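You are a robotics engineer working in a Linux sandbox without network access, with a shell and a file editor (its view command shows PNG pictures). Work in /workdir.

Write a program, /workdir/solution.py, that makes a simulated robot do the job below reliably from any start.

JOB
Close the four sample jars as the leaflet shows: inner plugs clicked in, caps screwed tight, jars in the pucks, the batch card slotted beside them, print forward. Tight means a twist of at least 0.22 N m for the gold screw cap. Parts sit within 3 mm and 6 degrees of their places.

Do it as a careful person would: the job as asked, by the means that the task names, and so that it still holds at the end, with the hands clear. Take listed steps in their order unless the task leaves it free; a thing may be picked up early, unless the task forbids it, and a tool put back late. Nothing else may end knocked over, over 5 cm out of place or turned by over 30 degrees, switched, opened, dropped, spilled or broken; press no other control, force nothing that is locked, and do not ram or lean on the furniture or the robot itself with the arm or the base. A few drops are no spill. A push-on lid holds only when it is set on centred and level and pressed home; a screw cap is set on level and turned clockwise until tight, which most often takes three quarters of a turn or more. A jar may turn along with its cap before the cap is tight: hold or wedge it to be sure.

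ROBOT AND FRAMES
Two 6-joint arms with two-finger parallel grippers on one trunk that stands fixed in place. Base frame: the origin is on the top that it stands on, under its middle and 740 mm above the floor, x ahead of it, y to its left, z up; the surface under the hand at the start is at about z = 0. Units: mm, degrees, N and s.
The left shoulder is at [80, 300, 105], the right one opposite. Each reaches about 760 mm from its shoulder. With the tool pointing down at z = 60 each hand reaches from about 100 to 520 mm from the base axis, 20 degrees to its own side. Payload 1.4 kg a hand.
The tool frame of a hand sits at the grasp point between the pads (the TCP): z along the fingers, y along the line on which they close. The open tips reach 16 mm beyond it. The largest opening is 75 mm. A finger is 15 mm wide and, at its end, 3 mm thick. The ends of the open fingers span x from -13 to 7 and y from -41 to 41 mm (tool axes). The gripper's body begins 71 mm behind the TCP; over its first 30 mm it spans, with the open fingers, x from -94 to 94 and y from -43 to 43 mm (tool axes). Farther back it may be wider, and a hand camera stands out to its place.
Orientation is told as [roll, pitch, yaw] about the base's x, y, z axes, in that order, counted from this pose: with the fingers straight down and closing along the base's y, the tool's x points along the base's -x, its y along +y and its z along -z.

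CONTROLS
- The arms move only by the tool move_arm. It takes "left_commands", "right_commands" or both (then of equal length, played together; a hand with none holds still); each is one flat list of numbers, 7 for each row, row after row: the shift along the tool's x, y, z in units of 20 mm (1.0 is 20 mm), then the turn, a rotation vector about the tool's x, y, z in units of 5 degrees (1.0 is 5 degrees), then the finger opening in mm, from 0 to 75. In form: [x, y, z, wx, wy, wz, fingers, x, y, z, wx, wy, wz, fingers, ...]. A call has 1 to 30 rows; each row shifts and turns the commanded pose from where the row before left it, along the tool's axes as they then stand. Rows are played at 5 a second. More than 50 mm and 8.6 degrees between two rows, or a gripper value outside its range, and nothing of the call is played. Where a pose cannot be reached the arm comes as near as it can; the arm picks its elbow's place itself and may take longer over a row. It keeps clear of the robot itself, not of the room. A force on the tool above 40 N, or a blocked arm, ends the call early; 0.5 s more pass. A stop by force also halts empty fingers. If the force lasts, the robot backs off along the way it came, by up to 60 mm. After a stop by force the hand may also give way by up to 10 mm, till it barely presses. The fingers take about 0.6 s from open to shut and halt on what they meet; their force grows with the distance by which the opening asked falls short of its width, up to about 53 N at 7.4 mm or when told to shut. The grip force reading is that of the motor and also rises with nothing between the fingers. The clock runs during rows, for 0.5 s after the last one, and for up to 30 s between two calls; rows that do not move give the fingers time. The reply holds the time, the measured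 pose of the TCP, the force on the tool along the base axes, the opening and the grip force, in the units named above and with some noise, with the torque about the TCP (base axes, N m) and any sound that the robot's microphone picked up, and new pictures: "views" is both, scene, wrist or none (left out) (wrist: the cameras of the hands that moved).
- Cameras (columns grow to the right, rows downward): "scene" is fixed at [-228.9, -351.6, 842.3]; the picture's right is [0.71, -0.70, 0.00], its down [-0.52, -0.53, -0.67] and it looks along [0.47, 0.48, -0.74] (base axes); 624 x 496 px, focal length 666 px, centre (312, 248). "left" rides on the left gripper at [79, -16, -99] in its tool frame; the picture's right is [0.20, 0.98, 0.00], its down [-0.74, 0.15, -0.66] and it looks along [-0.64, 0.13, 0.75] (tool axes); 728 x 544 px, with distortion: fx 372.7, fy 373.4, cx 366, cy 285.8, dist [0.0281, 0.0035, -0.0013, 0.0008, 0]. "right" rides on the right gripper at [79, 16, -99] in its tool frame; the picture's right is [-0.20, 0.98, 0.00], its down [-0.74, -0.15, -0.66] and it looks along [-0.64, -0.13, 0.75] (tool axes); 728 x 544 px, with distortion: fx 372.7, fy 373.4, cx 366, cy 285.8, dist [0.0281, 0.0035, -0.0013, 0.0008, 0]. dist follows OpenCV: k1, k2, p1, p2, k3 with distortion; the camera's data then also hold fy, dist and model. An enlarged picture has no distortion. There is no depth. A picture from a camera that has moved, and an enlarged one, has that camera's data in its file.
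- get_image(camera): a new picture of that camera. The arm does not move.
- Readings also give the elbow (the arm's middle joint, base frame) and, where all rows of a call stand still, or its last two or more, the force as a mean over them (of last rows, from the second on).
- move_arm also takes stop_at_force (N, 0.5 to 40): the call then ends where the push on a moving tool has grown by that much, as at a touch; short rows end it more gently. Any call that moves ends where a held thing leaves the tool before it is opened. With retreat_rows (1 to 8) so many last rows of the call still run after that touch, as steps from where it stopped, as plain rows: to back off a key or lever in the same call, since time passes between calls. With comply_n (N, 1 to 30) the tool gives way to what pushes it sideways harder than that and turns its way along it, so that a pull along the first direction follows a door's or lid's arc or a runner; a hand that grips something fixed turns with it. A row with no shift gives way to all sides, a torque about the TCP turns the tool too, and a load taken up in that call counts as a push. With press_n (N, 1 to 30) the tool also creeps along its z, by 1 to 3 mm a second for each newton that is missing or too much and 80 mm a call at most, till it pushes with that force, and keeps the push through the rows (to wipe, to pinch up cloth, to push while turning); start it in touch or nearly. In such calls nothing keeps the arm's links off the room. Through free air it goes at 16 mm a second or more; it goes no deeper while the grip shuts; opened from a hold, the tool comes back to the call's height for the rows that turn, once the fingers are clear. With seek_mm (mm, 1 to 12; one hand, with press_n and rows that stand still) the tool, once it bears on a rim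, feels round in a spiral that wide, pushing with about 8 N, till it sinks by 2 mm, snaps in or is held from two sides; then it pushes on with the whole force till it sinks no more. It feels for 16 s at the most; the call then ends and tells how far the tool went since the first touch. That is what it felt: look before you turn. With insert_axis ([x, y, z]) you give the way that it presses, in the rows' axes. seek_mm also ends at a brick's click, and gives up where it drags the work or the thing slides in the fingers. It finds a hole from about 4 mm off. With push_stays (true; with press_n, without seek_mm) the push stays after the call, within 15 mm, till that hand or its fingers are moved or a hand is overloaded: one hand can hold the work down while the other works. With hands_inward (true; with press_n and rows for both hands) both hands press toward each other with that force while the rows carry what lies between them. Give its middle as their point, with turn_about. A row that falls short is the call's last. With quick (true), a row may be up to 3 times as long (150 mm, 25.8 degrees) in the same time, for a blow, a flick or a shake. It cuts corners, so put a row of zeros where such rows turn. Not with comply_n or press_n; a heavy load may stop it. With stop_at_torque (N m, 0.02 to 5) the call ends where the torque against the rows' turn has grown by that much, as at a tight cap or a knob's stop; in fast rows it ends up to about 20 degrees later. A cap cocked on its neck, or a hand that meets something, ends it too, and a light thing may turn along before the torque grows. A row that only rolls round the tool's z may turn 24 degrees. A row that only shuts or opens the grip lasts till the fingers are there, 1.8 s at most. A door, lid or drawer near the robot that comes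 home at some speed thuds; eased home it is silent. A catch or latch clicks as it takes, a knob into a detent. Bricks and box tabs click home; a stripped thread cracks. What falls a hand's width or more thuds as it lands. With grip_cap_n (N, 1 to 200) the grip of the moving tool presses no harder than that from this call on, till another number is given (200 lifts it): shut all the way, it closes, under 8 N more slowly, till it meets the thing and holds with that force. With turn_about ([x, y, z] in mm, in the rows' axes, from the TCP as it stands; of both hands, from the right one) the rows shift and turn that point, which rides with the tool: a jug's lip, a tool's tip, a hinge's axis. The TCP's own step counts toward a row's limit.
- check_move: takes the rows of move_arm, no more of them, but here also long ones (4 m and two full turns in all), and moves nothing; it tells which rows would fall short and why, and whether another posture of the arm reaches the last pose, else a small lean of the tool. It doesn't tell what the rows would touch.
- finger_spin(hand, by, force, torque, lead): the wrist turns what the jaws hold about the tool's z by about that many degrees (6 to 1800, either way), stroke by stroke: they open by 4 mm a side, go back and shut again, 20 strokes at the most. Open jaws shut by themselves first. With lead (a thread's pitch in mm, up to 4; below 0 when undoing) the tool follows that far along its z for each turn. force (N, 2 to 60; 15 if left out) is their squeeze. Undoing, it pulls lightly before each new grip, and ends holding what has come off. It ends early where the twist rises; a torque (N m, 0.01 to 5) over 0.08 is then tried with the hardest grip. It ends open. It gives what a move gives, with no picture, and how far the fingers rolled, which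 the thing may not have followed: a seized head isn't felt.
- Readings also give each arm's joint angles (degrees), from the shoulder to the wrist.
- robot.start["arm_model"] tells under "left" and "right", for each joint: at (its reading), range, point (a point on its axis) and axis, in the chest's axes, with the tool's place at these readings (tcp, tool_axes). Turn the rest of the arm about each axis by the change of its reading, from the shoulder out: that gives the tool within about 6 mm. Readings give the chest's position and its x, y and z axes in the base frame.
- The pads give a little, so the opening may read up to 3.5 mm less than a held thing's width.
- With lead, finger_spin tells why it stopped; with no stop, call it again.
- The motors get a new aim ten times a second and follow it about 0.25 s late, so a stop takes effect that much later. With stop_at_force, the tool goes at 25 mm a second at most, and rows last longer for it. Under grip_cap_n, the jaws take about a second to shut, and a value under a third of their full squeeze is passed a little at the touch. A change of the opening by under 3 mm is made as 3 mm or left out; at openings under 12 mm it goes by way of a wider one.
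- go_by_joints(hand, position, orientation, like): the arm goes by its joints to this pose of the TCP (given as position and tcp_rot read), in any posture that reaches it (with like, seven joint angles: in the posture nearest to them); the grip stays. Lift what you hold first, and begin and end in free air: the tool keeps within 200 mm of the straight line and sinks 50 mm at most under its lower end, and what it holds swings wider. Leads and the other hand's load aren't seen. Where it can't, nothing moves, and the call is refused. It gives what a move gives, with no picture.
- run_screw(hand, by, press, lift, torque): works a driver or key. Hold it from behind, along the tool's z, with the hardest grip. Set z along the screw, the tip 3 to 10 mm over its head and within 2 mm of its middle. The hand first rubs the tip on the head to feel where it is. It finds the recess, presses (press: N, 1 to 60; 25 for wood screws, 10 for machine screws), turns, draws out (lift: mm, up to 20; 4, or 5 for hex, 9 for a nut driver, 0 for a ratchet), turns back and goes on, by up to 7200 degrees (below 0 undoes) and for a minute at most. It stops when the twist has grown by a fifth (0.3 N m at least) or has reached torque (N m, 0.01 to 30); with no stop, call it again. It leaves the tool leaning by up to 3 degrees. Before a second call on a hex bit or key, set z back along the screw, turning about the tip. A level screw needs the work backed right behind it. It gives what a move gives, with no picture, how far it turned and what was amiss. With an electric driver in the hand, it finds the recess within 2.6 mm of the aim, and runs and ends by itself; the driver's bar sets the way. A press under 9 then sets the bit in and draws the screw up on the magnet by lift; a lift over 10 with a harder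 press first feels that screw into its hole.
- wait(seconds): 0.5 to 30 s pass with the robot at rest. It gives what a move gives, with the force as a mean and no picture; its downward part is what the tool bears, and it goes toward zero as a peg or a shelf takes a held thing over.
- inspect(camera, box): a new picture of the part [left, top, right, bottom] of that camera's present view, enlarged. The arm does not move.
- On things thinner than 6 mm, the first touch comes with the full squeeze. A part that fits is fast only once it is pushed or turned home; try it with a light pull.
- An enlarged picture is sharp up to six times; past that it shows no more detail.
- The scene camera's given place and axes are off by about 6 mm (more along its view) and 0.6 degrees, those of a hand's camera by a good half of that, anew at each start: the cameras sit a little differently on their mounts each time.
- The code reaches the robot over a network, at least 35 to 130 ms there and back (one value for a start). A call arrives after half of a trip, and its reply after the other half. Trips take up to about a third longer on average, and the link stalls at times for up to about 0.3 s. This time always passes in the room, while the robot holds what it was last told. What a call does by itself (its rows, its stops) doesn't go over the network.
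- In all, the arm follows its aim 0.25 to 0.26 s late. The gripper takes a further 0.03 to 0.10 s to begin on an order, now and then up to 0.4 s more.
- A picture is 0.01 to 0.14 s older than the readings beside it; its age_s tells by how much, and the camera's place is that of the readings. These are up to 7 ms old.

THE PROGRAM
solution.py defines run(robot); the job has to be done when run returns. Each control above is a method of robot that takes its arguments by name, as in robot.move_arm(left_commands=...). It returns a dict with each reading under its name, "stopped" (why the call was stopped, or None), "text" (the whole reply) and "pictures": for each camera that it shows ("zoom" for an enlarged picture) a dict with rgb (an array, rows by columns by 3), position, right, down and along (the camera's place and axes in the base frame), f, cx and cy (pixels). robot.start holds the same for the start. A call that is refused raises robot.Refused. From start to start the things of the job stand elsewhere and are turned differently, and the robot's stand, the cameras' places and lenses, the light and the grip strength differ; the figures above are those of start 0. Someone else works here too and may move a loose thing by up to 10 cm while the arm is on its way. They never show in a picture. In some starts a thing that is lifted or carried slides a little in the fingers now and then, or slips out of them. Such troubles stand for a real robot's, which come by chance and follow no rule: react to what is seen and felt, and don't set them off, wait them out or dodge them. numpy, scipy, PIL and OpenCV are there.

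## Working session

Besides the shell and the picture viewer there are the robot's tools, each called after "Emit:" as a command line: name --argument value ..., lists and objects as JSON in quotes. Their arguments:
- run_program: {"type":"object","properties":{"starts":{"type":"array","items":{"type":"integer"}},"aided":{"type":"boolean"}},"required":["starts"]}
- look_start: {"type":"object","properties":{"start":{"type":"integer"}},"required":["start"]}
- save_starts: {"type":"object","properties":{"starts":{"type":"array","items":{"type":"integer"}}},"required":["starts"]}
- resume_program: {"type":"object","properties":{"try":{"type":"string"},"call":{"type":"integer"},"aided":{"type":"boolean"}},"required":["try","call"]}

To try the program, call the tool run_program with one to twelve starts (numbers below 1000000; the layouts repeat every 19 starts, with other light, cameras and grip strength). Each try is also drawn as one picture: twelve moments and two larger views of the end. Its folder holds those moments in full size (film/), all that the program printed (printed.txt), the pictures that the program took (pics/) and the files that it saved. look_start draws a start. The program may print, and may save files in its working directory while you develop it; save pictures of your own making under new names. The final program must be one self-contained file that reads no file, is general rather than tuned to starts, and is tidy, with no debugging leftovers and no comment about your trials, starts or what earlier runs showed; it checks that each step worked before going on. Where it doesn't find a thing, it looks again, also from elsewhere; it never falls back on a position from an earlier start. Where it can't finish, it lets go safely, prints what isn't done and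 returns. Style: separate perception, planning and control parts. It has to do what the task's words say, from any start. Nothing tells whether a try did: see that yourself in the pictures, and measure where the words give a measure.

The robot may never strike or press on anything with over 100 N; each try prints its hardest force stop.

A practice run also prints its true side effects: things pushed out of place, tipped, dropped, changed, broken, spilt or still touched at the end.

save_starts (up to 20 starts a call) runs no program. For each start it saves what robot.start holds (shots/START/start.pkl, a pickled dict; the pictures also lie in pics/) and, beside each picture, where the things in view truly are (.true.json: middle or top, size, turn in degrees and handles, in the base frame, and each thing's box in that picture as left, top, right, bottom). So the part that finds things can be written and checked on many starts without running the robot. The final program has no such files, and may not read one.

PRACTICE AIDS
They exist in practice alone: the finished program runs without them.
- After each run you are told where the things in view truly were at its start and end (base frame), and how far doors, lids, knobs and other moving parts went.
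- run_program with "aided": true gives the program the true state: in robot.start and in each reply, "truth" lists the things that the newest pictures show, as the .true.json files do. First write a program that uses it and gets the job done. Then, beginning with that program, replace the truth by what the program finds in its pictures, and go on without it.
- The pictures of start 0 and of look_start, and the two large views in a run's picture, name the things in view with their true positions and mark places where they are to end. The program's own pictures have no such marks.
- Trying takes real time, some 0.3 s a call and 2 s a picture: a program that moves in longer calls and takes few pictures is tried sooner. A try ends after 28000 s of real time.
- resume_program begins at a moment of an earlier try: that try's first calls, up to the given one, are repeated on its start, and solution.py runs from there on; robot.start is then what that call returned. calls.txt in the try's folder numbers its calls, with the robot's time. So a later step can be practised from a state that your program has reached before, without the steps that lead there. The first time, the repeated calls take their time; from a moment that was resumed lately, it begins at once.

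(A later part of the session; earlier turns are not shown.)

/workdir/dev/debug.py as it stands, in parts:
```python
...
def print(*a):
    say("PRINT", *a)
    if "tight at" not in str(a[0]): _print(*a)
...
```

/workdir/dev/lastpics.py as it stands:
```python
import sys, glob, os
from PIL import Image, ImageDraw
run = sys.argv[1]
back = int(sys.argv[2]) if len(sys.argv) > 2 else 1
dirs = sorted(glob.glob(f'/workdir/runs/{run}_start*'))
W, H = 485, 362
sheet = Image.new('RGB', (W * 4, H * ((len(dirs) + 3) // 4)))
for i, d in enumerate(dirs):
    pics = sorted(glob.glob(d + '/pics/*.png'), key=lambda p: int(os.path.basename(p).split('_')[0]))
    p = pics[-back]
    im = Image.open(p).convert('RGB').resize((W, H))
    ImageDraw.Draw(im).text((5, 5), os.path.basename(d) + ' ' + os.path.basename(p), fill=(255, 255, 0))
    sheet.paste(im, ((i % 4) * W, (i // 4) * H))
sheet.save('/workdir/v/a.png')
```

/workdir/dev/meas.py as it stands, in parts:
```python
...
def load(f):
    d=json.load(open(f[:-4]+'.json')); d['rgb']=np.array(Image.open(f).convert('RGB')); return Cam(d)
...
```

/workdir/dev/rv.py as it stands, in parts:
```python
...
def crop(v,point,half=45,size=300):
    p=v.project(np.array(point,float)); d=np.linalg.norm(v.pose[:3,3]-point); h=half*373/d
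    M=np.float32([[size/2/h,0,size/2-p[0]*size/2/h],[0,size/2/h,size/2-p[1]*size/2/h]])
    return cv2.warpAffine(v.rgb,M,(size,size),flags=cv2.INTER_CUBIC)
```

View /workdir/v/lost063.png

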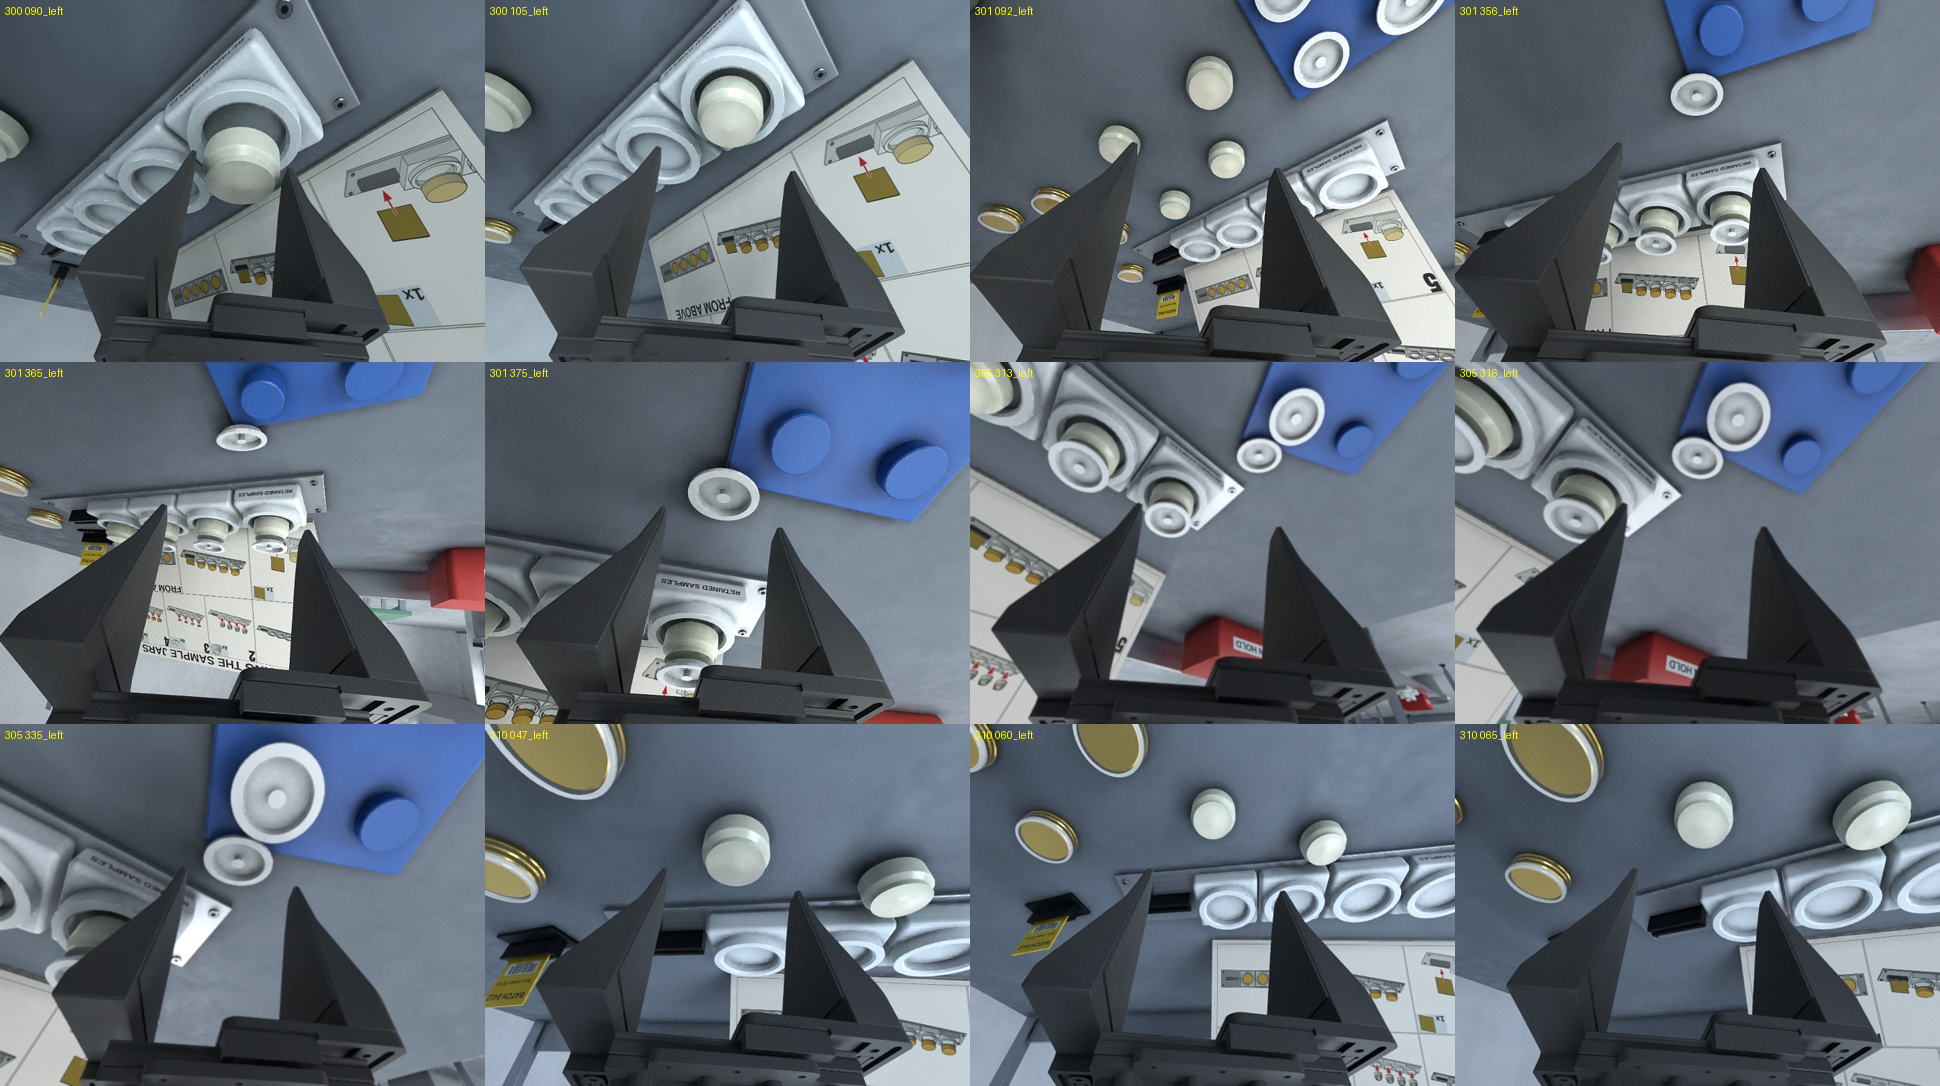

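Emit:
run_program --starts '[312,313,314,315,316,317,318,319,320,321,322,323]'

```text
start 312: the program ran to its end; ended at 1050 s after 671 calls; force stops 0; side effects: none; picture: runs/064_start312/film.png
truly, at the start (base frame, mm): sample jar middle [121.0, 81.0, 21.0], turned -60.0 degrees; sample jar middle [240.0, 110.0, 21.0], turned -93.0 degrees; sample jar middle [112.0, -8.0, 21.0], turned -103.0 degrees; sample jar middle [226.0, -71.0, 21.0], turned 3.0 degrees; batch card middle [384.0, -273.0, 47.0], turned -69.0 degrees; white inner plug middle [200.0, 343.0, 24.0], turned -103.0 degrees; gold screw cap middle [75.0, -136.0, 11.0], turned -92.0 degrees; white inner plug middle [185.0, 279.0, 24.0], turned -103.0 degrees; gold screw cap middle [151.0, -327.0, 11.0], turned 88.0 degrees; white inner plug middle [264.0, 329.0, 24.0], turned -103.0 degrees; gold screw cap middle [228.0, -165.0, 11.0], turned -88.0 degrees; white inner plug middle [250.0, 264.0, 24.0], turned -103.0 degrees; gold screw cap middle [237.0, -312.0, 11.0], turned 169.0 degrees; card stand middle [384.0, -273.0, 14.0], turned -69.0 degrees; plug board middle [225.0, 304.0, 10.0], turned -103.0 degrees; leaflet middle [570.0, 114.0, 133.0], turned -82.0 degrees
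truly, at the end (base frame, mm): sample jar middle [370.0, 217.0, 51.0], turned -178.0 degrees; sample jar middle [371.0, 132.0, 51.0], turned 97.0 degrees; sample jar middle [370.0, -35.0, 51.0], turned 144.0 degrees; sample jar middle [370.0, 49.0, 51.0], turned -134.0 degrees; batch card middle [370.0, -122.0, 47.0], turned -91.0 degrees; gold screw cap middle [371.0, 132.0, 68.0], turned -132.0 degrees; white inner plug middle [370.0, -35.0, 70.0], turned 42.0 degrees; gold screw cap middle [370.0, 217.0, 68.0], turned -61.0 degrees; gold screw cap middle [370.0, 49.0, 68.0], turned -138.0 degrees; plug board middle [225.0, 304.0, 10.0], turned -103.0 degrees; card stand middle [383.0, -273.0, 14.0], turned -69.0 degrees
the jar of puck 2: a jar was no longer where it had been seen
cap 1 is tight at 0.38 N m
cap 2 is tight at 0.38 N m
cap 3 is tight at 0.33 N m
cap 4 is tight at 0.30 N m

start 313: the program ran to its end; ended at 982 s after 670 calls; force stops 0; side effects: none; picture: runs/064_start313/film.png
truly, at the start (base frame, mm): sample jar middle [220.0, 300.0, 21.0], turned -97.0 degrees; sample jar middle [327.0, 321.0, 21.0], turned 91.0 degrees; sample jar middle [125.0, 178.0, 21.0], turned 175.0 degrees; sample jar middle [231.0, 213.0, 21.0], turned 2.0 degrees; batch card middle [454.0, -53.0, 47.0], turned -55.0 degrees; white inner plug middle [263.0, 553.0, 24.0], turned -101.0 degrees; gold screw cap middle [174.0, 66.0, 11.0], turned -86.0 degrees; white inner plug middle [251.0, 489.0, 24.0], turned -101.0 degrees; gold screw cap middle [95.0, 42.0, 11.0], turned 0.0 degrees; white inner plug middle [328.0, 541.0, 24.0], turned -101.0 degrees; gold screw cap middle [301.0, 87.0, 11.0], turned -153.0 degrees; white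 inner plug middle [315.0, 476.0, 24.0], turned -101.0 degrees; gold screw cap middle [214.0, -87.0, 11.0], turned 60.0 degrees; leaflet middle [647.0, 343.0, 133.0], turned -74.0 degrees; plug board middle [289.0, 515.0, 10.0], turned -101.0 degrees; card stand middle [454.0, -53.0, 14.0], turned -55.0 degrees
truly, at the end (base frame, mm): sample jar middle [419.0, 248.0, 51.0], turned 31.0 degrees; sample jar middle [420.0, 165.0, 51.0], turned 9.0 degrees; sample jar middle [419.0, 332.0, 51.0], turned 175.0 degrees; batch card middle [420.0, 79.0, 47.0], turned -90.0 degrees; gold screw cap middle [420.0, 165.0, 68.0], turned 79.0 degrees; gold screw cap middle [419.0, 332.0, 68.0], turned -151.0 degrees; gold screw cap middle [419.0, 248.0, 68.0], turned 79.0 degrees; plug board middle [289.0, 515.0, 10.0], turned -101.0 degrees
the cap of puck 1: a cap was no longer where it had been seen
cap 1 is tight at 0.36 N m
the cap of puck 2: a cap was no longer where it had been seen
cap 2 is tight at 0.32 N m
cap 3 is tight at 0.31 N m
cap 4 is tight at 0.36 N m

start 314: the program ran to its end; ended at 979 s after 651 calls; force stops 0; side effects: none; picture: runs/064_start314/film.png
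truly, at the start (base frame, mm): sample jar middle [191.0, 123.0, 21.0], turned 95.0 degrees; sample jar middle [273.0, 122.0, 21.0], turned 90.0 degrees; sample jar middle [152.0, 19.0, 21.0], turned 18.0 degrees; sample jar middle [328.0, 0.0, 21.0], turned 158.0 degrees; batch card middle [434.0, -208.0, 47.0], turned -64.0 degrees; white inner plug middle [259.0, 414.0, 24.0], turned -106.0 degrees; gold screw cap middle [187.0, -81.0, 11.0], turned -13.0 degrees; white inner plug middle [241.0, 351.0, 24.0], turned -106.0 degrees; gold screw cap middle [190.0, -241.0, 11.0], turned -179.0 degrees; white inner plug middle [322.0, 396.0, 24.0], turned -106.0 degrees; gold screw cap middle [288.0, -92.0, 11.0], turned -89.0 degrees; white inner plug middle [304.0, 333.0, 24.0], turned -106.0 degrees; gold screw cap middle [320.0, -239.0, 11.0], turned -46.0 degrees; card stand middle [434.0, -208.0, 14.0], turned -64.0 degrees; plug board middle [282.0, 374.0, 10.0], turned -106.0 degrees; leaflet middle [636.0, 56.0, 133.0], turned -83.0 degrees
truly, at the end (base frame, mm): sample jar middle [421.0, 99.0, 51.0], turned -35.0 degrees; sample jar middle [420.0, 15.0, 51.0], turned -26.0 degrees; batch card middle [420.0, -73.0, 47.0], turned -90.0 degrees; gold screw cap middle [420.0, 15.0, 68.0], turned -150.0 degrees; gold screw cap middle [420.0, 183.0, 68.0], turned -89.0 degrees; gold screw cap middle [421.0, 99.0, 68.0], turned -39.0 degrees; plug board middle [282.0, 374.0, 10.0], turned -106.0 degrees; card stand middle [434.0, -209.0, 14.0], turned -64.0 degrees
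the jar of puck 3: a jar was no longer where it had been seen
cap 1 is tight at 0.43 N m
cap 2 is tight at 0.31 N m
cap 3 is tight at 0.30 N m
cap 4 is tight at 0.35 N m

start 315: the program ran to its end; ended at 1009 s after 651 calls; force stops 0; side effects: none; picture: runs/064_start315/film.png
truly, at the start (base frame, mm): sample jar middle [216.0, 39.0, 21.0], turned -74.0 degrees; sample jar middle [209.0, -69.0, 21.0], turned -154.0 degrees; sample jar middle [307.0, -28.0, 21.0], turned 45.0 degrees; batch card middle [453.0, -309.0, 47.0], turned -126.0 degrees; white inner plug middle [268.0, 308.0, 24.0], turned -92.0 degrees; gold screw cap middle [251.0, -208.0, 11.0], turned 78.0 degrees; white inner plug middle [266.0, 242.0, 24.0], turned -92.0 degrees; gold screw cap middle [249.0, -378.0, 11.0], turned -13.0 degrees; white inner plug middle [334.0, 306.0, 24.0], turned -92.0 degrees; gold screw cap middle [313.0, -110.0, 11.0], turned -93.0 degrees; white inner plug middle [332.0, 240.0, 24.0], turned -92.0 degrees; gold screw cap middle [348.0, -290.0, 11.0], turned 20.0 degrees; card stand middle [453.0, -309.0, 14.0], turned -126.0 degrees; plug board middle [300.0, 274.0, 10.0], turned -92.0 degrees; leaflet middle [668.0, -60.0, 133.0], turned -88.0 degrees; red tote middle [700.0, 520.0, 45.0], turned -86.0 degrees
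truly, at the end (base frame, mm): sample jar middle [421.0, -85.0, 51.0], turned 61.0 degrees; sample jar middle [420.0, 83.0, 51.0], turned 79.0 degrees; sample jar middle [421.0, -2.0, 51.0], turned -81.0 degrees; batch card middle [420.0, -171.0, 47.0], turned -90.0 degrees; white inner plug middle [421.0, -85.0, 70.0], turned 95.0 degrees; gold screw cap middle [421.0, -2.0, 68.0], turned 82.0 degrees; gold screw cap middle [421.0, -85.0, 68.0], turned 38.0 degrees; gold screw cap middle [420.0, 83.0, 68.0], turned 37.0 degrees; plug board middle [300.0, 274.0, 10.0], turned -92.0 degrees; card stand middle [453.0, -309.0, 14.0], turned -126.0 degrees
cap 1 is tight at 0.38 N m
cap 2 is tight at 0.40 N m
cap 3 is tight at 0.40 N m
cap 4 is tight at 0.34 N m

start 316: the program ran to its end; ended at 1031 s after 648 calls; force stops 0; side effects: none; picture: runs/064_start316/film.png
truly, at the start (base frame, mm): sample jar middle [305.0, 202.0, 21.0], turned -97.0 degrees; sample jar middle [325.0, 110.0, 21.0], turned -38.0 degrees; sample jar middle [170.0, 30.0, 21.0], turned 72.0 degrees; sample jar middle [285.0, 5.0, 21.0], turned 19.0 degrees; batch card middle [537.0, -208.0, 47.0], turned -75.0 degrees; white inner plug middle [193.0, 363.0, 24.0], turned -74.0 degrees; gold screw cap middle [119.0, -160.0, 11.0], turned -34.0 degrees; white inner plug middle [210.0, 300.0, 24.0], turned -74.0 degrees; gold screw cap middle [234.0, -152.0, 11.0], turned -103.0 degrees; white inner plug middle [256.0, 381.0, 24.0], turned -74.0 degrees; gold screw cap middle [328.0, -131.0, 11.0], turned -89.0 degrees; white inner plug middle [274.0, 317.0, 24.0], turned -74.0 degrees; gold screw cap middle [339.0, -244.0, 11.0], turned 64.0 degrees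; card stand middle [537.0, -208.0, 14.0], turned -75.0 degrees; plug board middle [233.0, 340.0, 10.0], turned -74.0 degrees; leaflet middle [642.0, 168.0, 133.0], turned -97.0 degrees
truly, at the end (base frame, mm): sample jar middle [419.0, 266.0, 51.0], turned 90.0 degrees; sample jar middle [420.0, 98.0, 51.0], turned 151.0 degrees; sample jar middle [419.0, 182.0, 51.0], turned -55.0 degrees; sample jar middle [419.0, 15.0, 51.0], turned -172.0 degrees; batch card middle [420.0, -71.0, 47.0], turned -90.0 degrees; gold screw cap middle [419.0, 15.0, 68.0], turned -62.0 degrees; gold screw cap middle [419.0, 266.0, 68.0], turned -67.0 degrees; gold screw cap middle [419.0, 182.0, 68.0], turned -90.0 degrees; gold screw cap middle [420.0, 98.0, 68.0], turned 72.0 degrees; plug board middle [233.0, 340.0, 10.0], turned -74.0 degrees
the jar of puck 4: a jar was no longer where it had been seen
the jar of puck 4: a jar was no longer where it had been seen
cap 1 is tight at 0.38 N m
cap 2 is tight at 0.38 N m
cap 3 is tight at 0.39 N m
cap 4 is tight at 0.37 N m

start 317: the program ran to its end; ended at 1021 s after 647 calls; force stops 0; side effects: none; picture: runs/064_start317/film.png
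truly, at the start (base frame, mm): sample jar middle [295.0, 91.0, 21.0], turned -120.0 degrees; sample jar middle [303.0, 207.0, 21.0], turned -102.0 degrees; sample jar middle [119.0, 110.0, 21.0], turned 134.0 degrees; sample jar middle [296.0, -7.0, 21.0], turned 9.0 degrees; batch card middle [450.0, -233.0, 47.0], turned -112.0 degrees; white inner plug middle [276.0, 398.0, 24.0], turned -107.0 degrees; gold screw cap middle [182.0, -62.0, 11.0], turned 31.0 degrees; white inner plug middle [257.0, 335.0, 24.0], turned -107.0 degrees; gold screw cap middle [126.0, -173.0, 11.0], turned -26.0 degrees; white inner plug middle [339.0, 379.0, 24.0], turned -107.0 degrees; gold screw cap middle [276.0, -86.0, 11.0], turned -88.0 degrees; white inner plug middle [320.0, 316.0, 24.0], turned -107.0 degrees; card stand middle [450.0, -233.0, 14.0], turned -112.0 degrees; plug board middle [298.0, 357.0, 10.0], turned -107.0 degrees; leaflet middle [649.0, 95.0, 133.0], turned -89.0 degrees
truly, at the end (base frame, mm): sample jar middle [420.0, 183.0, 51.0], turned 61.0 degrees; sample jar middle [420.0, 266.0, 51.0], turned 162.0 degrees; sample jar middle [420.0, 99.0, 51.0], turned -41.0 degrees; sample jar middle [420.0, 14.0, 51.0], turned -138.0 degrees; batch card middle [420.0, -73.0, 47.0], turned -90.0 degrees; gold screw cap middle [420.0, 266.0, 68.0], turned 61.0 degrees; gold screw cap middle [420.0, 14.0, 68.0], turned -36.0 degrees; gold screw cap middle [420.0, 183.0, 68.0], turned -97.0 degrees; gold screw cap middle [420.0, 99.0, 68.0], turned -115.0 degrees; plug board middle [298.0, 357.0, 10.0], turned -107.0 degrees; card stand middle [450.0, -233.0, 14.0], turned -112.0 degrees
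cap 1 is tight at 0.30 N m
cap 2 is tight at 0.30 N m
cap 3 is tight at 0.30 N m
cap 4 is tight at 0.33 N m

start 318: the program ran to its end; ended at 938 s after 685 calls; force stops 0; side effects: none; picture: runs/064_start318/film.png
truly, at the start (base frame, mm): sample jar middle [234.0, 332.0, 21.0], turned 86.0 degrees; sample jar middle [292.0, 241.0, 21.0], turned 4.0 degrees; sample jar middle [178.0, 173.0, 21.0], turned -93.0 degrees; sample jar middle [316.0, 138.0, 21.0], turned -163.0 degrees; batch card middle [514.0, -51.0, 47.0], turned -92.0 degrees; white inner plug middle [268.0, 521.0, 24.0], turned -112.0 degrees; gold screw cap middle [222.0, 88.0, 11.0], turned -110.0 degrees; white inner plug middle [244.0, 460.0, 24.0], turned -112.0 degrees; gold screw cap middle [116.0, 77.0, 11.0], turned -99.0 degrees; white inner plug middle [329.0, 496.0, 24.0], turned -112.0 degrees; gold screw cap middle [352.0, -3.0, 11.0], turned 85.0 degrees; white inner plug middle [305.0, 435.0, 24.0], turned -112.0 degrees; gold screw cap middle [216.0, -100.0, 11.0], turned 150.0 degrees; plug board middle [286.0, 478.0, 10.0], turned -112.0 degrees; card stand middle [514.0, -51.0, 14.0], turned -92.0 degrees
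truly, at the end (base frame, mm): sample jar middle [420.0, 249.0, 51.0], turned -157.0 degrees; sample jar middle [420.0, 333.0, 51.0], turned -171.0 degrees; sample jar middle [420.0, 165.0, 51.0], turned 84.0 degrees; sample jar middle [420.0, 415.0, 51.0], turned 128.0 degrees; batch card middle [420.0, 77.0, 47.0], turned -90.0 degrees; gold screw cap middle [420.0, 333.0, 68.0], turned -123.0 degrees; gold screw cap middle [420.0, 415.0, 68.0], turned -34.0 degrees; gold screw cap middle [420.0, 249.0, 68.0], turned 79.0 degrees; gold screw cap middle [420.0, 165.0, 68.0], turned 172.0 degrees; plug board middle [286.0, 478.0, 10.0], turned -112.0 degrees
the jar of puck 1: the left arm lost the jar
the cap of puck 1: a cap was no longer where it had been seen
cap 1 is tight at 0.33 N m
cap 2 is tight at 0.33 N m
cap 3 is tight at 0.35 N m
cap 4 is tight at 0.31 N m

start 319: the program ran to its end; ended at 1073 s after 716 calls; force stops 0; side effects: none; picture: runs/064_start319/film.png
truly, at the start (base frame, mm): sample jar middle [245.0, 99.0, 21.0], turned -82.0 degrees; sample jar middle [308.0, 0.0, 21.0], turned 57.0 degrees; sample jar middle [169.0, 66.0, 21.0], turned -171.0 degrees; sample jar middle [285.0, -91.0, 21.0], turned -68.0 degrees; batch card middle [481.0, -341.0, 47.0], turned -74.0 degrees; white inner plug middle [253.0, 308.0, 24.0], turned -89.0 degrees; gold screw cap middle [178.0, -104.0, 11.0], turned -68.0 degrees; white inner plug middle [254.0, 242.0, 24.0], turned -89.0 degrees; gold screw cap middle [265.0, -375.0, 11.0], turned -152.0 degrees; white inner plug middle [319.0, 309.0, 24.0], turned -89.0 degrees; white inner plug middle [320.0, 243.0, 24.0], turned -89.0 degrees; gold screw cap middle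 [378.0, -315.0, 11.0], turned -92.0 degrees; card stand middle [481.0, -341.0, 14.0], turned -74.0 degrees; plug board middle [287.0, 276.0, 10.0], turned -89.0 degrees; leaflet middle [617.0, 83.0, 133.0], turned -80.0 degrees; red tote middle [700.0, 520.0, 45.0], turned -86.0 degrees
truly, at the end (base frame, mm): sample jar middle [421.0, 82.0, 51.0], turned 130.0 degrees; sample jar middle [420.0, -85.0, 51.0], turned -77.0 degrees; sample jar middle [419.0, 166.0, 51.0], turned 59.0 degrees; sample jar middle [420.0, -2.0, 51.0], turned 171.0 degrees; batch card middle [420.0, -171.0, 47.0], turned -90.0 degrees; white inner plug middle [420.0, -85.0, 70.0], turned 49.0 degrees; gold screw cap middle [419.0, 166.0, 68.0], turned -70.0 degrees; white inner plug middle [420.0, -2.0, 70.0], turned 129.0 degrees; gold screw cap middle [420.0, -85.0, 68.0], turned -113.0 degrees; gold screw cap middle [421.0, 82.0, 68.0], turned -75.0 degrees; gold screw cap middle [420.0, -2.0, 68.0], turned -78.0 degrees; plug board middle [287.0, 276.0, 10.0], turned -89.0 degrees; card stand middle [481.0, -341.0, 14.0], turned -74.0 degrees
cap 1 is tight at 0.33 N m
cap 2 is tight at 0.32 N m
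cap 3 is tight at 0.34 N m
cap 4 is tight at 0.32 N m

start 320: the program ran to its end; ended at 1071 s after 674 calls; force stops 0; side effects: none; picture: runs/064_start320/film.png
truly, at the start (base frame, mm): sample jar middle [217.0, 106.0, 21.0], turned -93.0 degrees; sample jar middle [300.0, 65.0, 21.0], turned -68.0 degrees; sample jar middle [204.0, -22.0, 21.0], turned -29.0 degrees; sample jar middle [321.0, -49.0, 21.0], turned -145.0 degrees; batch card middle [537.0, -290.0, 47.0], turned -97.0 degrees; white inner plug middle [193.0, 264.0, 24.0], turned -90.0 degrees; gold screw cap middle [209.0, -203.0, 11.0], turned -66.0 degrees; white inner plug middle [192.0, 198.0, 24.0], turned -90.0 degrees; gold screw cap middle [175.0, -313.0, 11.0], turned 60.0 degrees; white inner plug middle [259.0, 264.0, 24.0], turned -90.0 degrees; white inner plug middle [258.0, 198.0, 24.0], turned -90.0 degrees; gold screw cap middle [435.0, -311.0, 11.0], turned 99.0 degrees; card stand middle [537.0, -290.0, 14.0], turned -97.0 degrees; plug board middle [225.0, 231.0, 10.0], turned -90.0 degrees; leaflet middle [596.0, 0.0, 133.0], turned -90.0 degrees; red tote middle [700.0, 520.0, 45.0], turned -86.0 degrees
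truly, at the end (base frame, mm): sample jar middle [421.0, 166.0, 51.0], turned 120.0 degrees; sample jar middle [421.0, 82.0, 51.0], turned 127.0 degrees; sample jar middle [420.0, -1.0, 51.0], turned 172.0 degrees; sample jar middle [419.0, -86.0, 51.0], turned 63.0 degrees; batch card middle [420.0, -173.0, 47.0], turned -90.0 degrees; white inner plug middle [419.0, -86.0, 70.0], turned 46.0 degrees; gold screw cap middle [420.0, -1.0, 68.0], turned -73.0 degrees; white inner plug middle [420.0, -1.0, 70.0], turned 148.0 degrees; gold screw cap middle [419.0, -86.0, 68.0], turned 4.0 degrees; gold screw cap middle [421.0, 166.0, 68.0], turned 177.0 degrees; gold screw cap middle [421.0, 82.0, 68.0], turned 120.0 degrees; plug board middle [225.0, 231.0, 10.0], turned -90.0 degrees; card stand middle [537.0, -290.0, 14.0], turned -97.0 degrees
cap 1 is tight at 0.39 N m
cap 2 is tight at 0.40 N m
cap 3 is tight at 0.29 N m
cap 4 is tight at 0.29 N m

start 321: the program ran to its end; ended at 988 s after 647 calls; force stops 0; side effects: none; picture: runs/064_start321/film.png
truly, at the start (base frame, mm): sample jar middle [164.0, 140.0, 21.0], turned -168.0 degrees; sample jar middle [290.0, 93.0, 21.0], turned -80.0 degrees; sample jar middle [123.0, 49.0, 21.0], turned 178.0 degrees; sample jar middle [304.0, 11.0, 21.0], turned 19.0 degrees; batch card middle [459.0, -244.0, 47.0], turned -112.0 degrees; white inner plug middle [217.0, 322.0, 24.0], turned -80.0 degrees; gold screw cap middle [214.0, -149.0, 11.0], turned -141.0 degrees; white inner plug middle [229.0, 257.0, 24.0], turned -80.0 degrees; gold screw cap middle [104.0, -108.0, 11.0], turned 108.0 degrees; white inner plug middle [282.0, 334.0, 24.0], turned -80.0 degrees; gold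 screw cap middle [341.0, -107.0, 11.0], turned 100.0 degrees; white inner plug middle [294.0, 269.0, 24.0], turned -80.0 degrees; gold screw cap middle [336.0, -193.0, 11.0], turned -78.0 degrees; card stand middle [459.0, -244.0, 14.0], turned -112.0 degrees; plug board middle [256.0, 295.0, 10.0], turned -80.0 degrees; leaflet middle [661.0, 45.0, 133.0], turned -85.0 degrees
truly, at the end (base frame, mm): sample jar middle [420.0, 99.0, 51.0], turned 43.0 degrees; sample jar middle [420.0, 182.0, 51.0], turned 126.0 degrees; sample jar middle [421.0, 266.0, 51.0], turned 56.0 degrees; sample jar middle [419.0, 14.0, 51.0], turned -134.0 degrees; batch card middle [420.0, -71.0, 47.0], turned -90.0 degrees; gold screw cap middle [421.0, 266.0, 68.0], turned -118.0 degrees; gold screw cap middle [420.0, 99.0, 68.0], turned 151.0 degrees; gold screw cap middle [420.0, 182.0, 68.0], turned 110.0 degrees; gold screw cap middle [419.0, 14.0, 68.0], turned -86.0 degrees; plug board middle [256.0, 295.0, 10.0], turned -80.0 degrees; card stand middle [458.0, -243.0, 14.0], turned -112.0 degrees
cap 1 is tight at 0.35 N m
cap 2 is tight at 0.40 N m
cap 3 is tight at 0.37 N m
cap 4 is tight at 0.39 N m

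start 322: the program ran to its end; ended at 1057 s after 700 calls; force stops 0; side effects: none; picture: runs/064_start322/film.png
truly, at the start (base frame, mm): sample jar middle [138.0, 125.0, 21.0], turned -34.0 degrees; sample jar middle [303.0, 139.0, 21.0], turned 59.0 degrees; sample jar middle [175.0, 34.0, 21.0], turned 61.0 degrees; sample jar middle [310.0, -22.0, 21.0], turned -11.0 degrees; batch card middle [541.0, -206.0, 47.0], turned -96.0 degrees; white inner plug middle [236.0, 336.0, 24.0], turned -81.0 degrees; gold screw cap middle [221.0, -106.0, 11.0], turned -45.0 degrees; white inner plug middle [246.0, 271.0, 24.0], turned -81.0 degrees; gold screw cap middle [231.0, -200.0, 11.0], turned 147.0 degrees; white inner plug middle [301.0, 347.0, 24.0], turned -81.0 degrees; gold screw cap middle [452.0, -190.0, 11.0], turned 20.0 degrees; white inner plug middle [312.0, 282.0, 24.0], turned -81.0 degrees; gold screw cap middle [386.0, -310.0, 11.0], turned -167.0 degrees; plug board middle [274.0, 309.0, 10.0], turned -81.0 degrees; card stand middle [541.0, -206.0, 14.0], turned -96.0 degrees; leaflet middle [652.0, 132.0, 133.0], turned -110.0 degrees
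truly, at the end (base frame, mm): sample jar middle [420.0, 98.0, 51.0], turned -143.0 degrees; sample jar middle [420.0, 183.0, 51.0], turned -103.0 degrees; sample jar middle [420.0, 266.0, 51.0], turned -70.0 degrees; sample jar middle [420.0, 14.0, 51.0], turned -125.0 degrees; batch card middle [420.0, -71.0, 47.0], turned -90.0 degrees; gold screw cap middle [420.0, 266.0, 68.0], turned -9.0 degrees; gold screw cap middle [420.0, 183.0, 68.0], turned -81.0 degrees; gold screw cap middle [420.0, 14.0, 68.0], turned 17.0 degrees; gold screw cap middle [420.0, 98.0, 68.0], turned -145.0 degrees; plug board middle [274.0, 309.0, 10.0], turned -81.0 degrees
the jar of puck 4: a jar was no longer where it had been seen
cap 1 is tight at 0.40 N m
cap 2 is tight at 0.29 N m
cap 3 is tight at 0.41 N m
cap 4 is tight at 0.35 N m

start 323: the program ran to its end; ended at 994 s after 658 calls; force stops 0; side effects: none; picture: runs/064_start323/film.png
truly, at the start (base frame, mm): sample jar middle [252.0, 96.0, 21.0], turned 75.0 degrees; sample jar middle [336.0, 122.0, 21.0], turned -65.0 degrees; sample jar middle [164.0, 10.0, 21.0], turned 106.0 degrees; sample jar middle [281.0, -8.0, 21.0], turned -142.0 degrees; batch card middle [479.0, -231.0, 47.0], turned -121.0 degrees; white inner plug middle [252.0, 378.0, 24.0], turned -96.0 degrees; gold screw cap middle [120.0, -80.0, 11.0], turned 8.0 degrees; white inner plug middle [244.0, 312.0, 24.0], turned -96.0 degrees; gold screw cap middle [196.0, -183.0, 11.0], turned -4.0 degrees; white inner plug middle [317.0, 370.0, 24.0], turned -96.0 degrees; gold screw cap middle [353.0, -156.0, 11.0], turned -110.0 degrees; white inner plug middle [310.0, 305.0, 24.0], turned -96.0 degrees; gold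 screw cap middle [384.0, -259.0, 11.0], turned 74.0 degrees; card stand middle [479.0, -231.0, 14.0], turned -121.0 degrees; plug board middle [281.0, 341.0, 10.0], turned -96.0 degrees; leaflet middle [628.0, 124.0, 133.0], turned -95.0 degrees
truly, at the end (base frame, mm): sample jar middle [421.0, 183.0, 51.0], turned -74.0 degrees; sample jar middle [420.0, 15.0, 51.0], turned 124.0 degrees; sample jar middle [420.0, 266.0, 51.0], turned -26.0 degrees; sample jar middle [420.0, 99.0, 51.0], turned 65.0 degrees; batch card middle [420.0, -72.0, 47.0], turned -90.0 degrees; gold screw cap middle [420.0, 266.0, 68.0], turned 67.0 degrees; gold screw cap middle [420.0, 15.0, 68.0], turned -64.0 degrees; gold screw cap middle [421.0, 183.0, 68.0], turned -113.0 degrees; gold screw cap middle [420.0, 99.0, 68.0], turned 86.0 degrees; plug board middle [281.0, 341.0, 10.0], turned -96.0 degrees; card stand middle [479.0, -231.0, 14.0], turned -121.0 degrees
cap 1 is tight at 0.37 N m
cap 2 is tight at 0.32 N m
cap 3 is tight at 0.31 N m
cap 4 is tight at 0.34 N m
```

```bash
cd /workdir; python - <<'EOF'
import glob, os, json, math
for d in ('063_start303','064_start322'):
    print(d)
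    for p in sorted(glob.glob(f'/workdir/runs/{d}/pics/*.json'), key=lambda p:int(os.path.basename(p).split('_')[0])):
        n=int(os.path.basename(p).split('_')[0])
        if n<330: continue
        j=json.load(open(p)); r=j['right']
        print('  ',os.path.basename(p)[:-5],[round(x) for x in j['position']],'hdg',round(math.degrees(math.atan2(r[1],r[0]))), end=';')
    print()
EOF
python dev/lastpics.py 064 1 && cp v/a.png v/last064.png
```

```text
063_start303
   341_left [180, -4, 188] hdg 34;   343_left [180, -5, 139] hdg 35;   357_left [347, 206, 195] hdg 128;   359_left [346, 207, 187] hdg 128;   371_left [358, 167, 168] hdg 149;   424_left [303, 249, 169] hdg 102;   427_left [162, -94, 160] hdg 46;   429_left [163, -95, 103] hdg 46;   445_left [307, 173, 170] hdg 100;   447_left [308, 173, 162] hdg 100;   462_left [317, 131, 172] hdg 121;   519_left [308, 226, 171] hdg 74;   523_right [260, -300, 142] hdg 84;   525_right [258, -300, 88] hdg 84;   530_right [223, -321, 139] hdg 77;   532_right [222, -323, 87] hdg 77;   542_right [383, -22, 158] hdg 162;   544_right [383, -20, 148] hdg 162;   558_left [340, 17, 169] hdg 139;   611_left [302, 108, 171] hdg 92;   615_right [338, -212, 168] hdg 100;   617_right [342, -211, 115] hdg 100;   628_right [375, -89, 185] hdg 154;   630_right [377, -87, 183] hdg 154;   645_left [313, -23, 172] hdg 115;   648_left [294, 104, 243] hdg 65;   699_left [316, 76, 170] hdg 68;   703_right [521, -339, 136] hdg 169;   705_right [520, -338, 110] hdg 170;   713_right [411, -203, 95] hdg 176;   715_right [412, -202, 90] hdg 176;   729_right [304, -134, 235] hdg 116;
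064_start322
   330_left [332, 77, 183] hdg 65;   332_left [330, 75, 169] hdg 64;   345_left [334, 75, 215] hdg 64;   354_left [182, -4, 189] hdg 35;   356_left [181, -5, 139] hdg 35;   372_left [345, 206, 199] hdg 128;   374_left [345, 208, 190] hdg 128;   392_left [356, 168, 168] hdg 148;   443_left [304, 247, 167] hdg 102;   446_left [311, -72, 134] hdg -30;   448_left [313, -77, 90] hdg -30;   462_left [372, 73, 153] hdg 158;   464_left [371, 74, 143] hdg 158;   479_left [318, 131, 172] hdg 121;   535_left [308, 226, 172] hdg 75;   539_right [259, -301, 138] hdg 84;   541_right [260, -304, 86] hdg 84;   553_right [386, -22, 159] hdg 162;   555_right [385, -22, 148] hdg 162;   572_left [341, 18, 171] hdg 139;   623_left [303, 106, 171] hdg 93;   627_right [340, -215, 166] hdg 100;   629_right [342, -215, 115] hdg 100;   639_right [377, -87, 183] hdg 154;   641_right [377, -86, 174] hdg 154;   659_left [313, -23, 173] hdg 116;   662_left [292, 103, 244] hdg 65;   710_left [315, 76, 175] hdg 68;   714_right [521, -339, 138] hdg 169;   716_right [519, -341, 114] hdg 169;   728_right [414, -205, 90] hdg 176;   730_right [413, -206, 78] hdg 176;   754_right [305, -135, 237] hdg 116;
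```

View /workdir/v/last064.png

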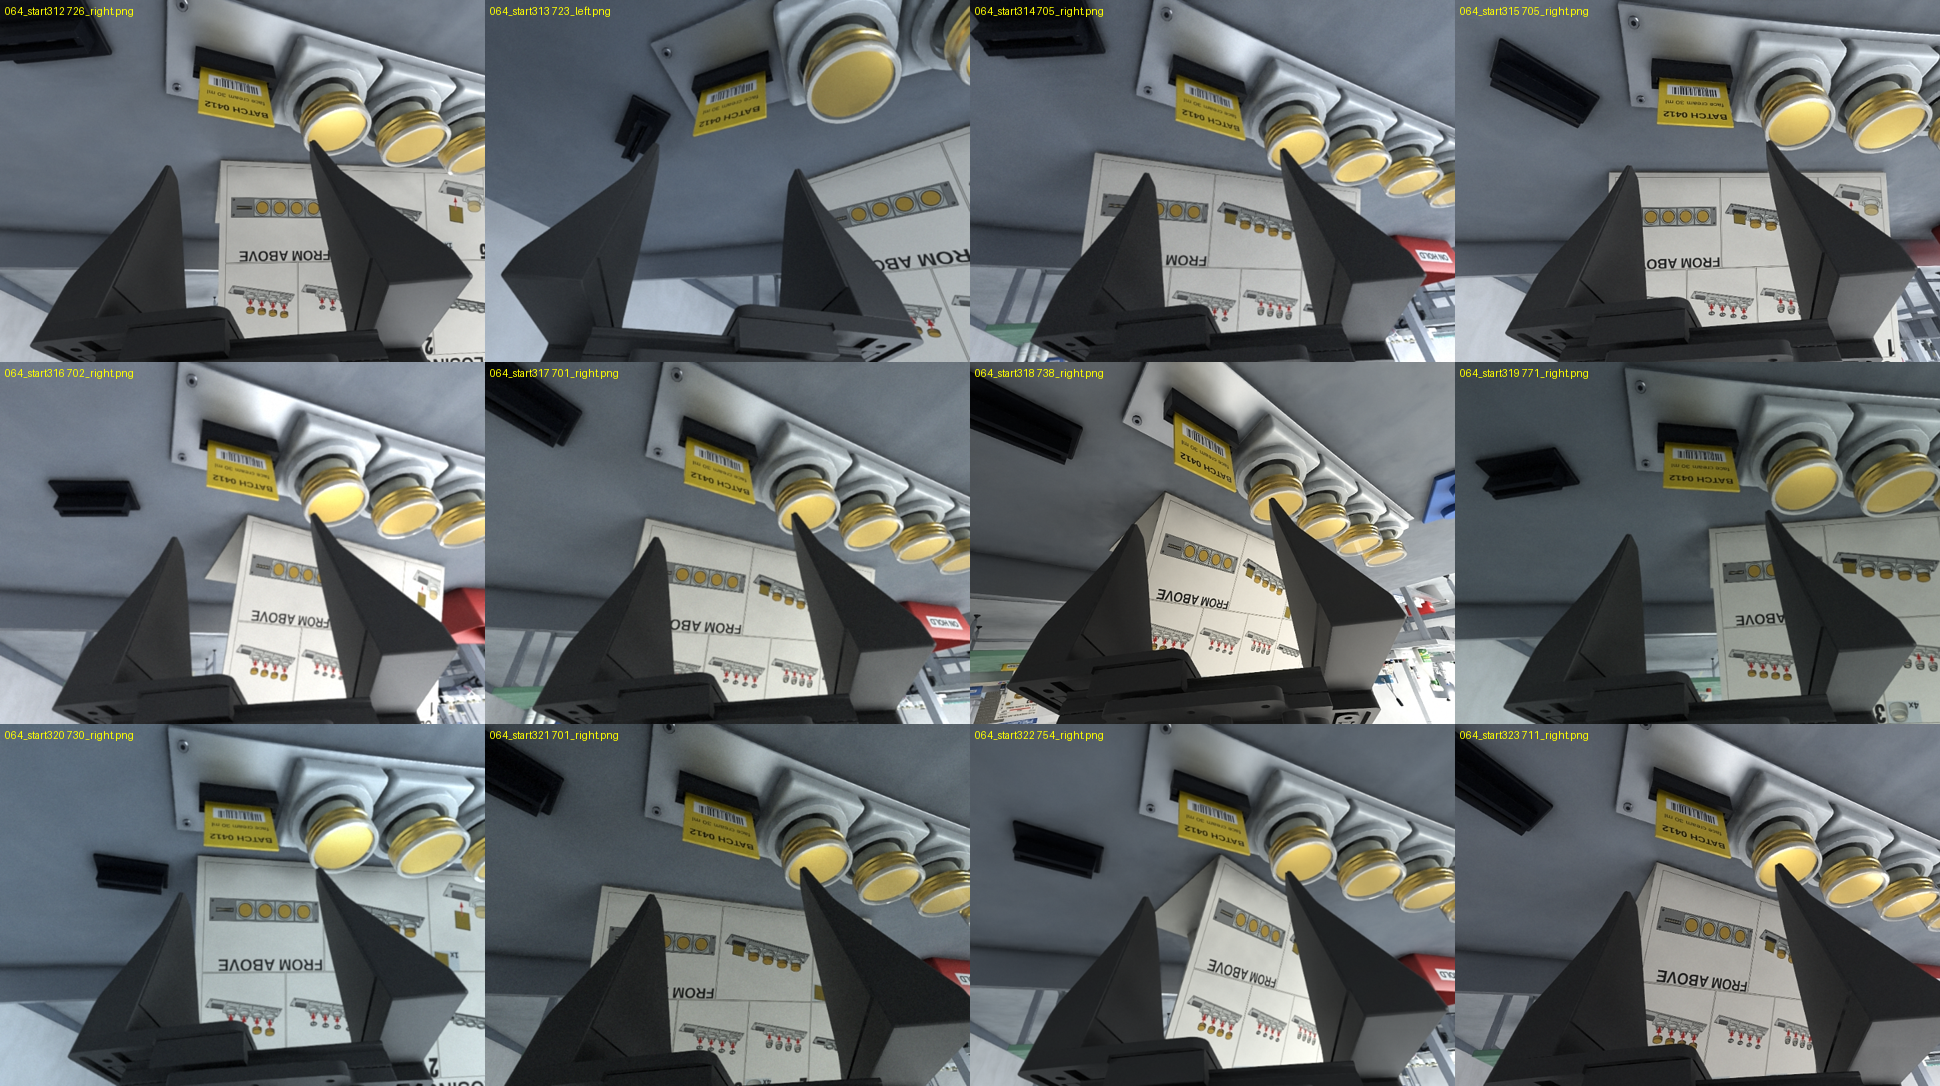

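```bash
cd /workdir && python - <<'EOF'
import glob, os
from PIL import Image, ImageDraw
W,H=624,496
sheet=Image.new('RGB',(W*3,H*2))
for row,s in enumerate((313,315)):
    d=f'/workdir/runs/064_start{s}'
    film=sorted(glob.glob(d+'/film/*.png'))[-1]
    pics=sorted(glob.glob(d+'/pics/*.png'), key=lambda p:int(os.path.basename(p).split('_')[0]))
    for col,p in enumerate((film,pics[-7],pics[-13])):
        im=Image.open(p).convert('RGB')
        if col==0:
            w,h=im.size; im=im.crop((int(w*.22),int(h*.22),int(w*.82),int(h*.82)))
        im=im.resize((W,H),Image.LANCZOS)
        ImageDraw.Draw(im).text((5,5),f'{s} {os.path.basename(p)}',fill=(255,255,0))
        sheet.paste(im,(col*W,row*H))
sheet.save('v/a.png')
EOF
md5sum solution.py runs/064_start323/solution.py runs/063_start300/solution.py; grep -L "cap 4 is tight" runs/06[34]_start*/printed.txt; grep -c "Not done" runs/06[34]_start*/printed.txt | grep -v ":0"; grep -h "arm lost" runs/06[34]_start*/printed.txt | sed 's/.*lost//' | sort | uniq -c; grep -l "arm lost" runs/06[34]_start*/printed.txt | wc -l; grep -l "no longer" runs/06[34]_start*/printed.txt | wc -l; grep -oh "tight at [0-9.]*" runs/06[34]_start*/printed.txt | sort | sed -n '1p;$p'; grep -oh "tight at" runs/06[34]_start*/printed.txt | wc -l; grep -nE "open\(|truth|pickle|imread|imwrite|np\.load|np\.save" solution.py
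```

```text
4345751a0d6139ed0bc702052f5f2ab6  solution.py
4345751a0d6139ed0bc702052f5f2ab6  runs/064_start323/solution.py
4345751a0d6139ed0bc702052f5f2ab6  runs/063_start300/solution.py
      4  the jar
      2  the plug
5
12
tight at 0.29
tight at 0.46
96
```

View /workdir/v/a.png

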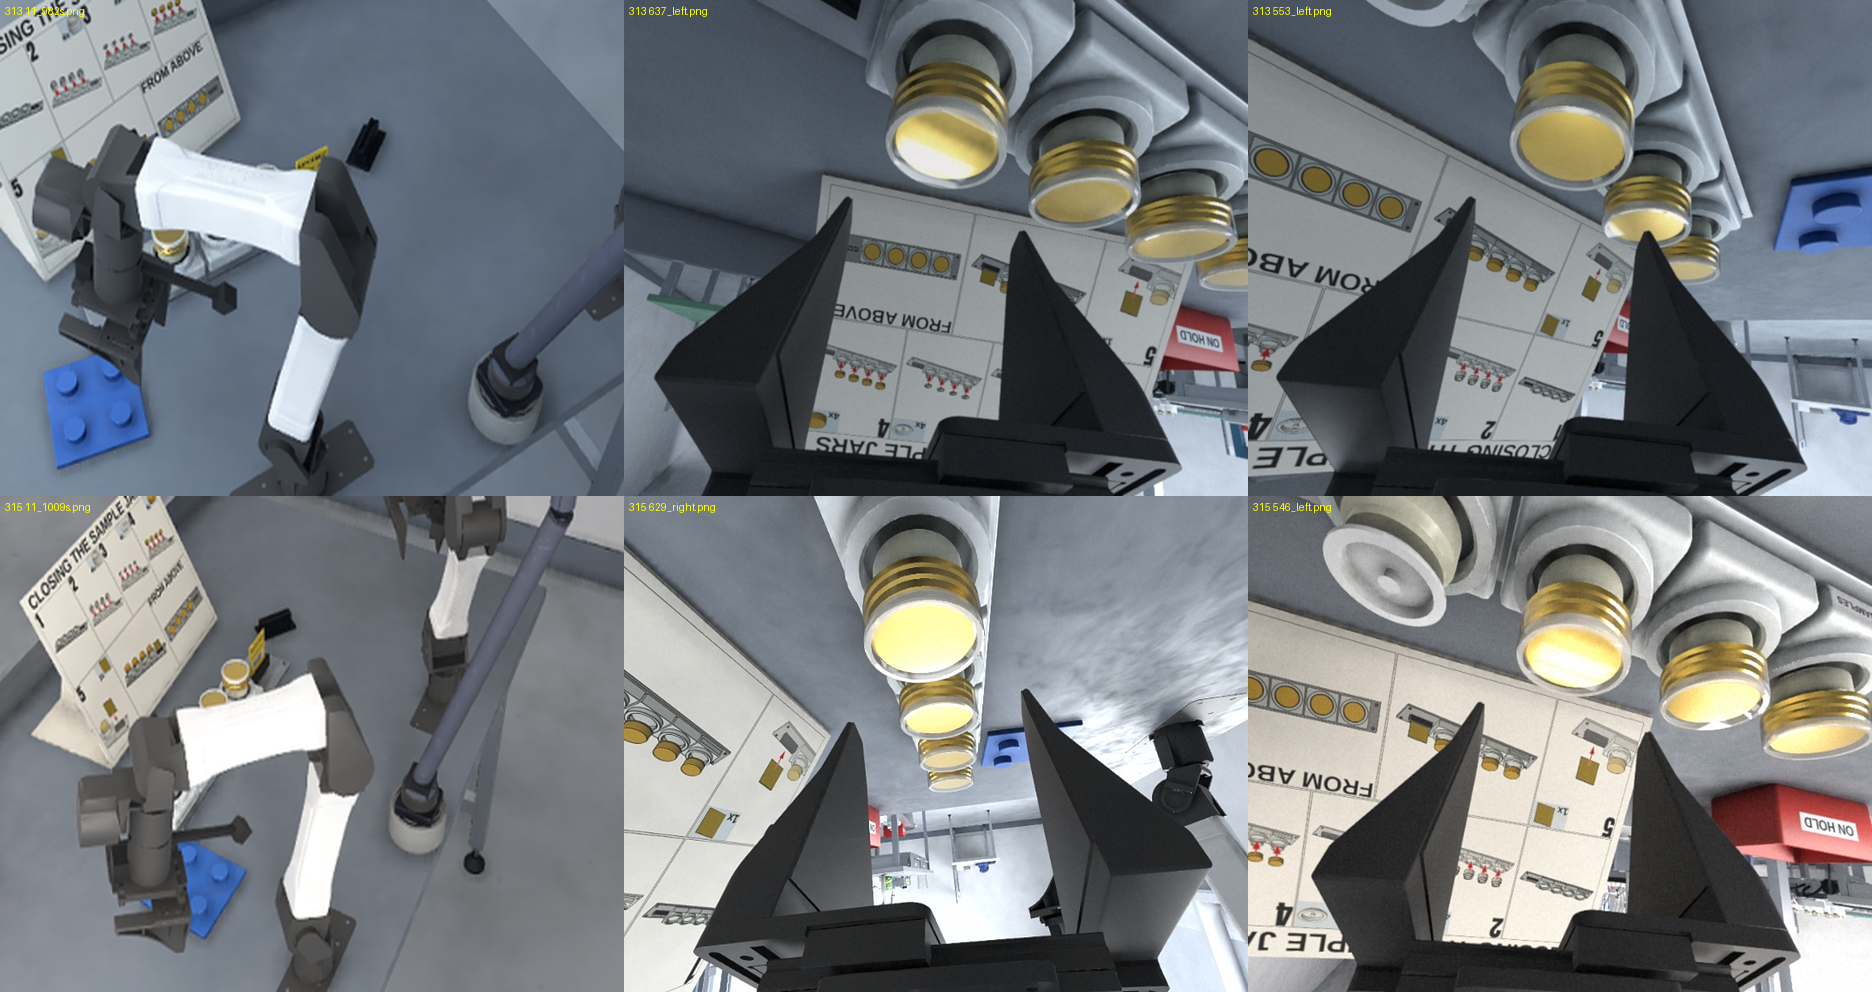

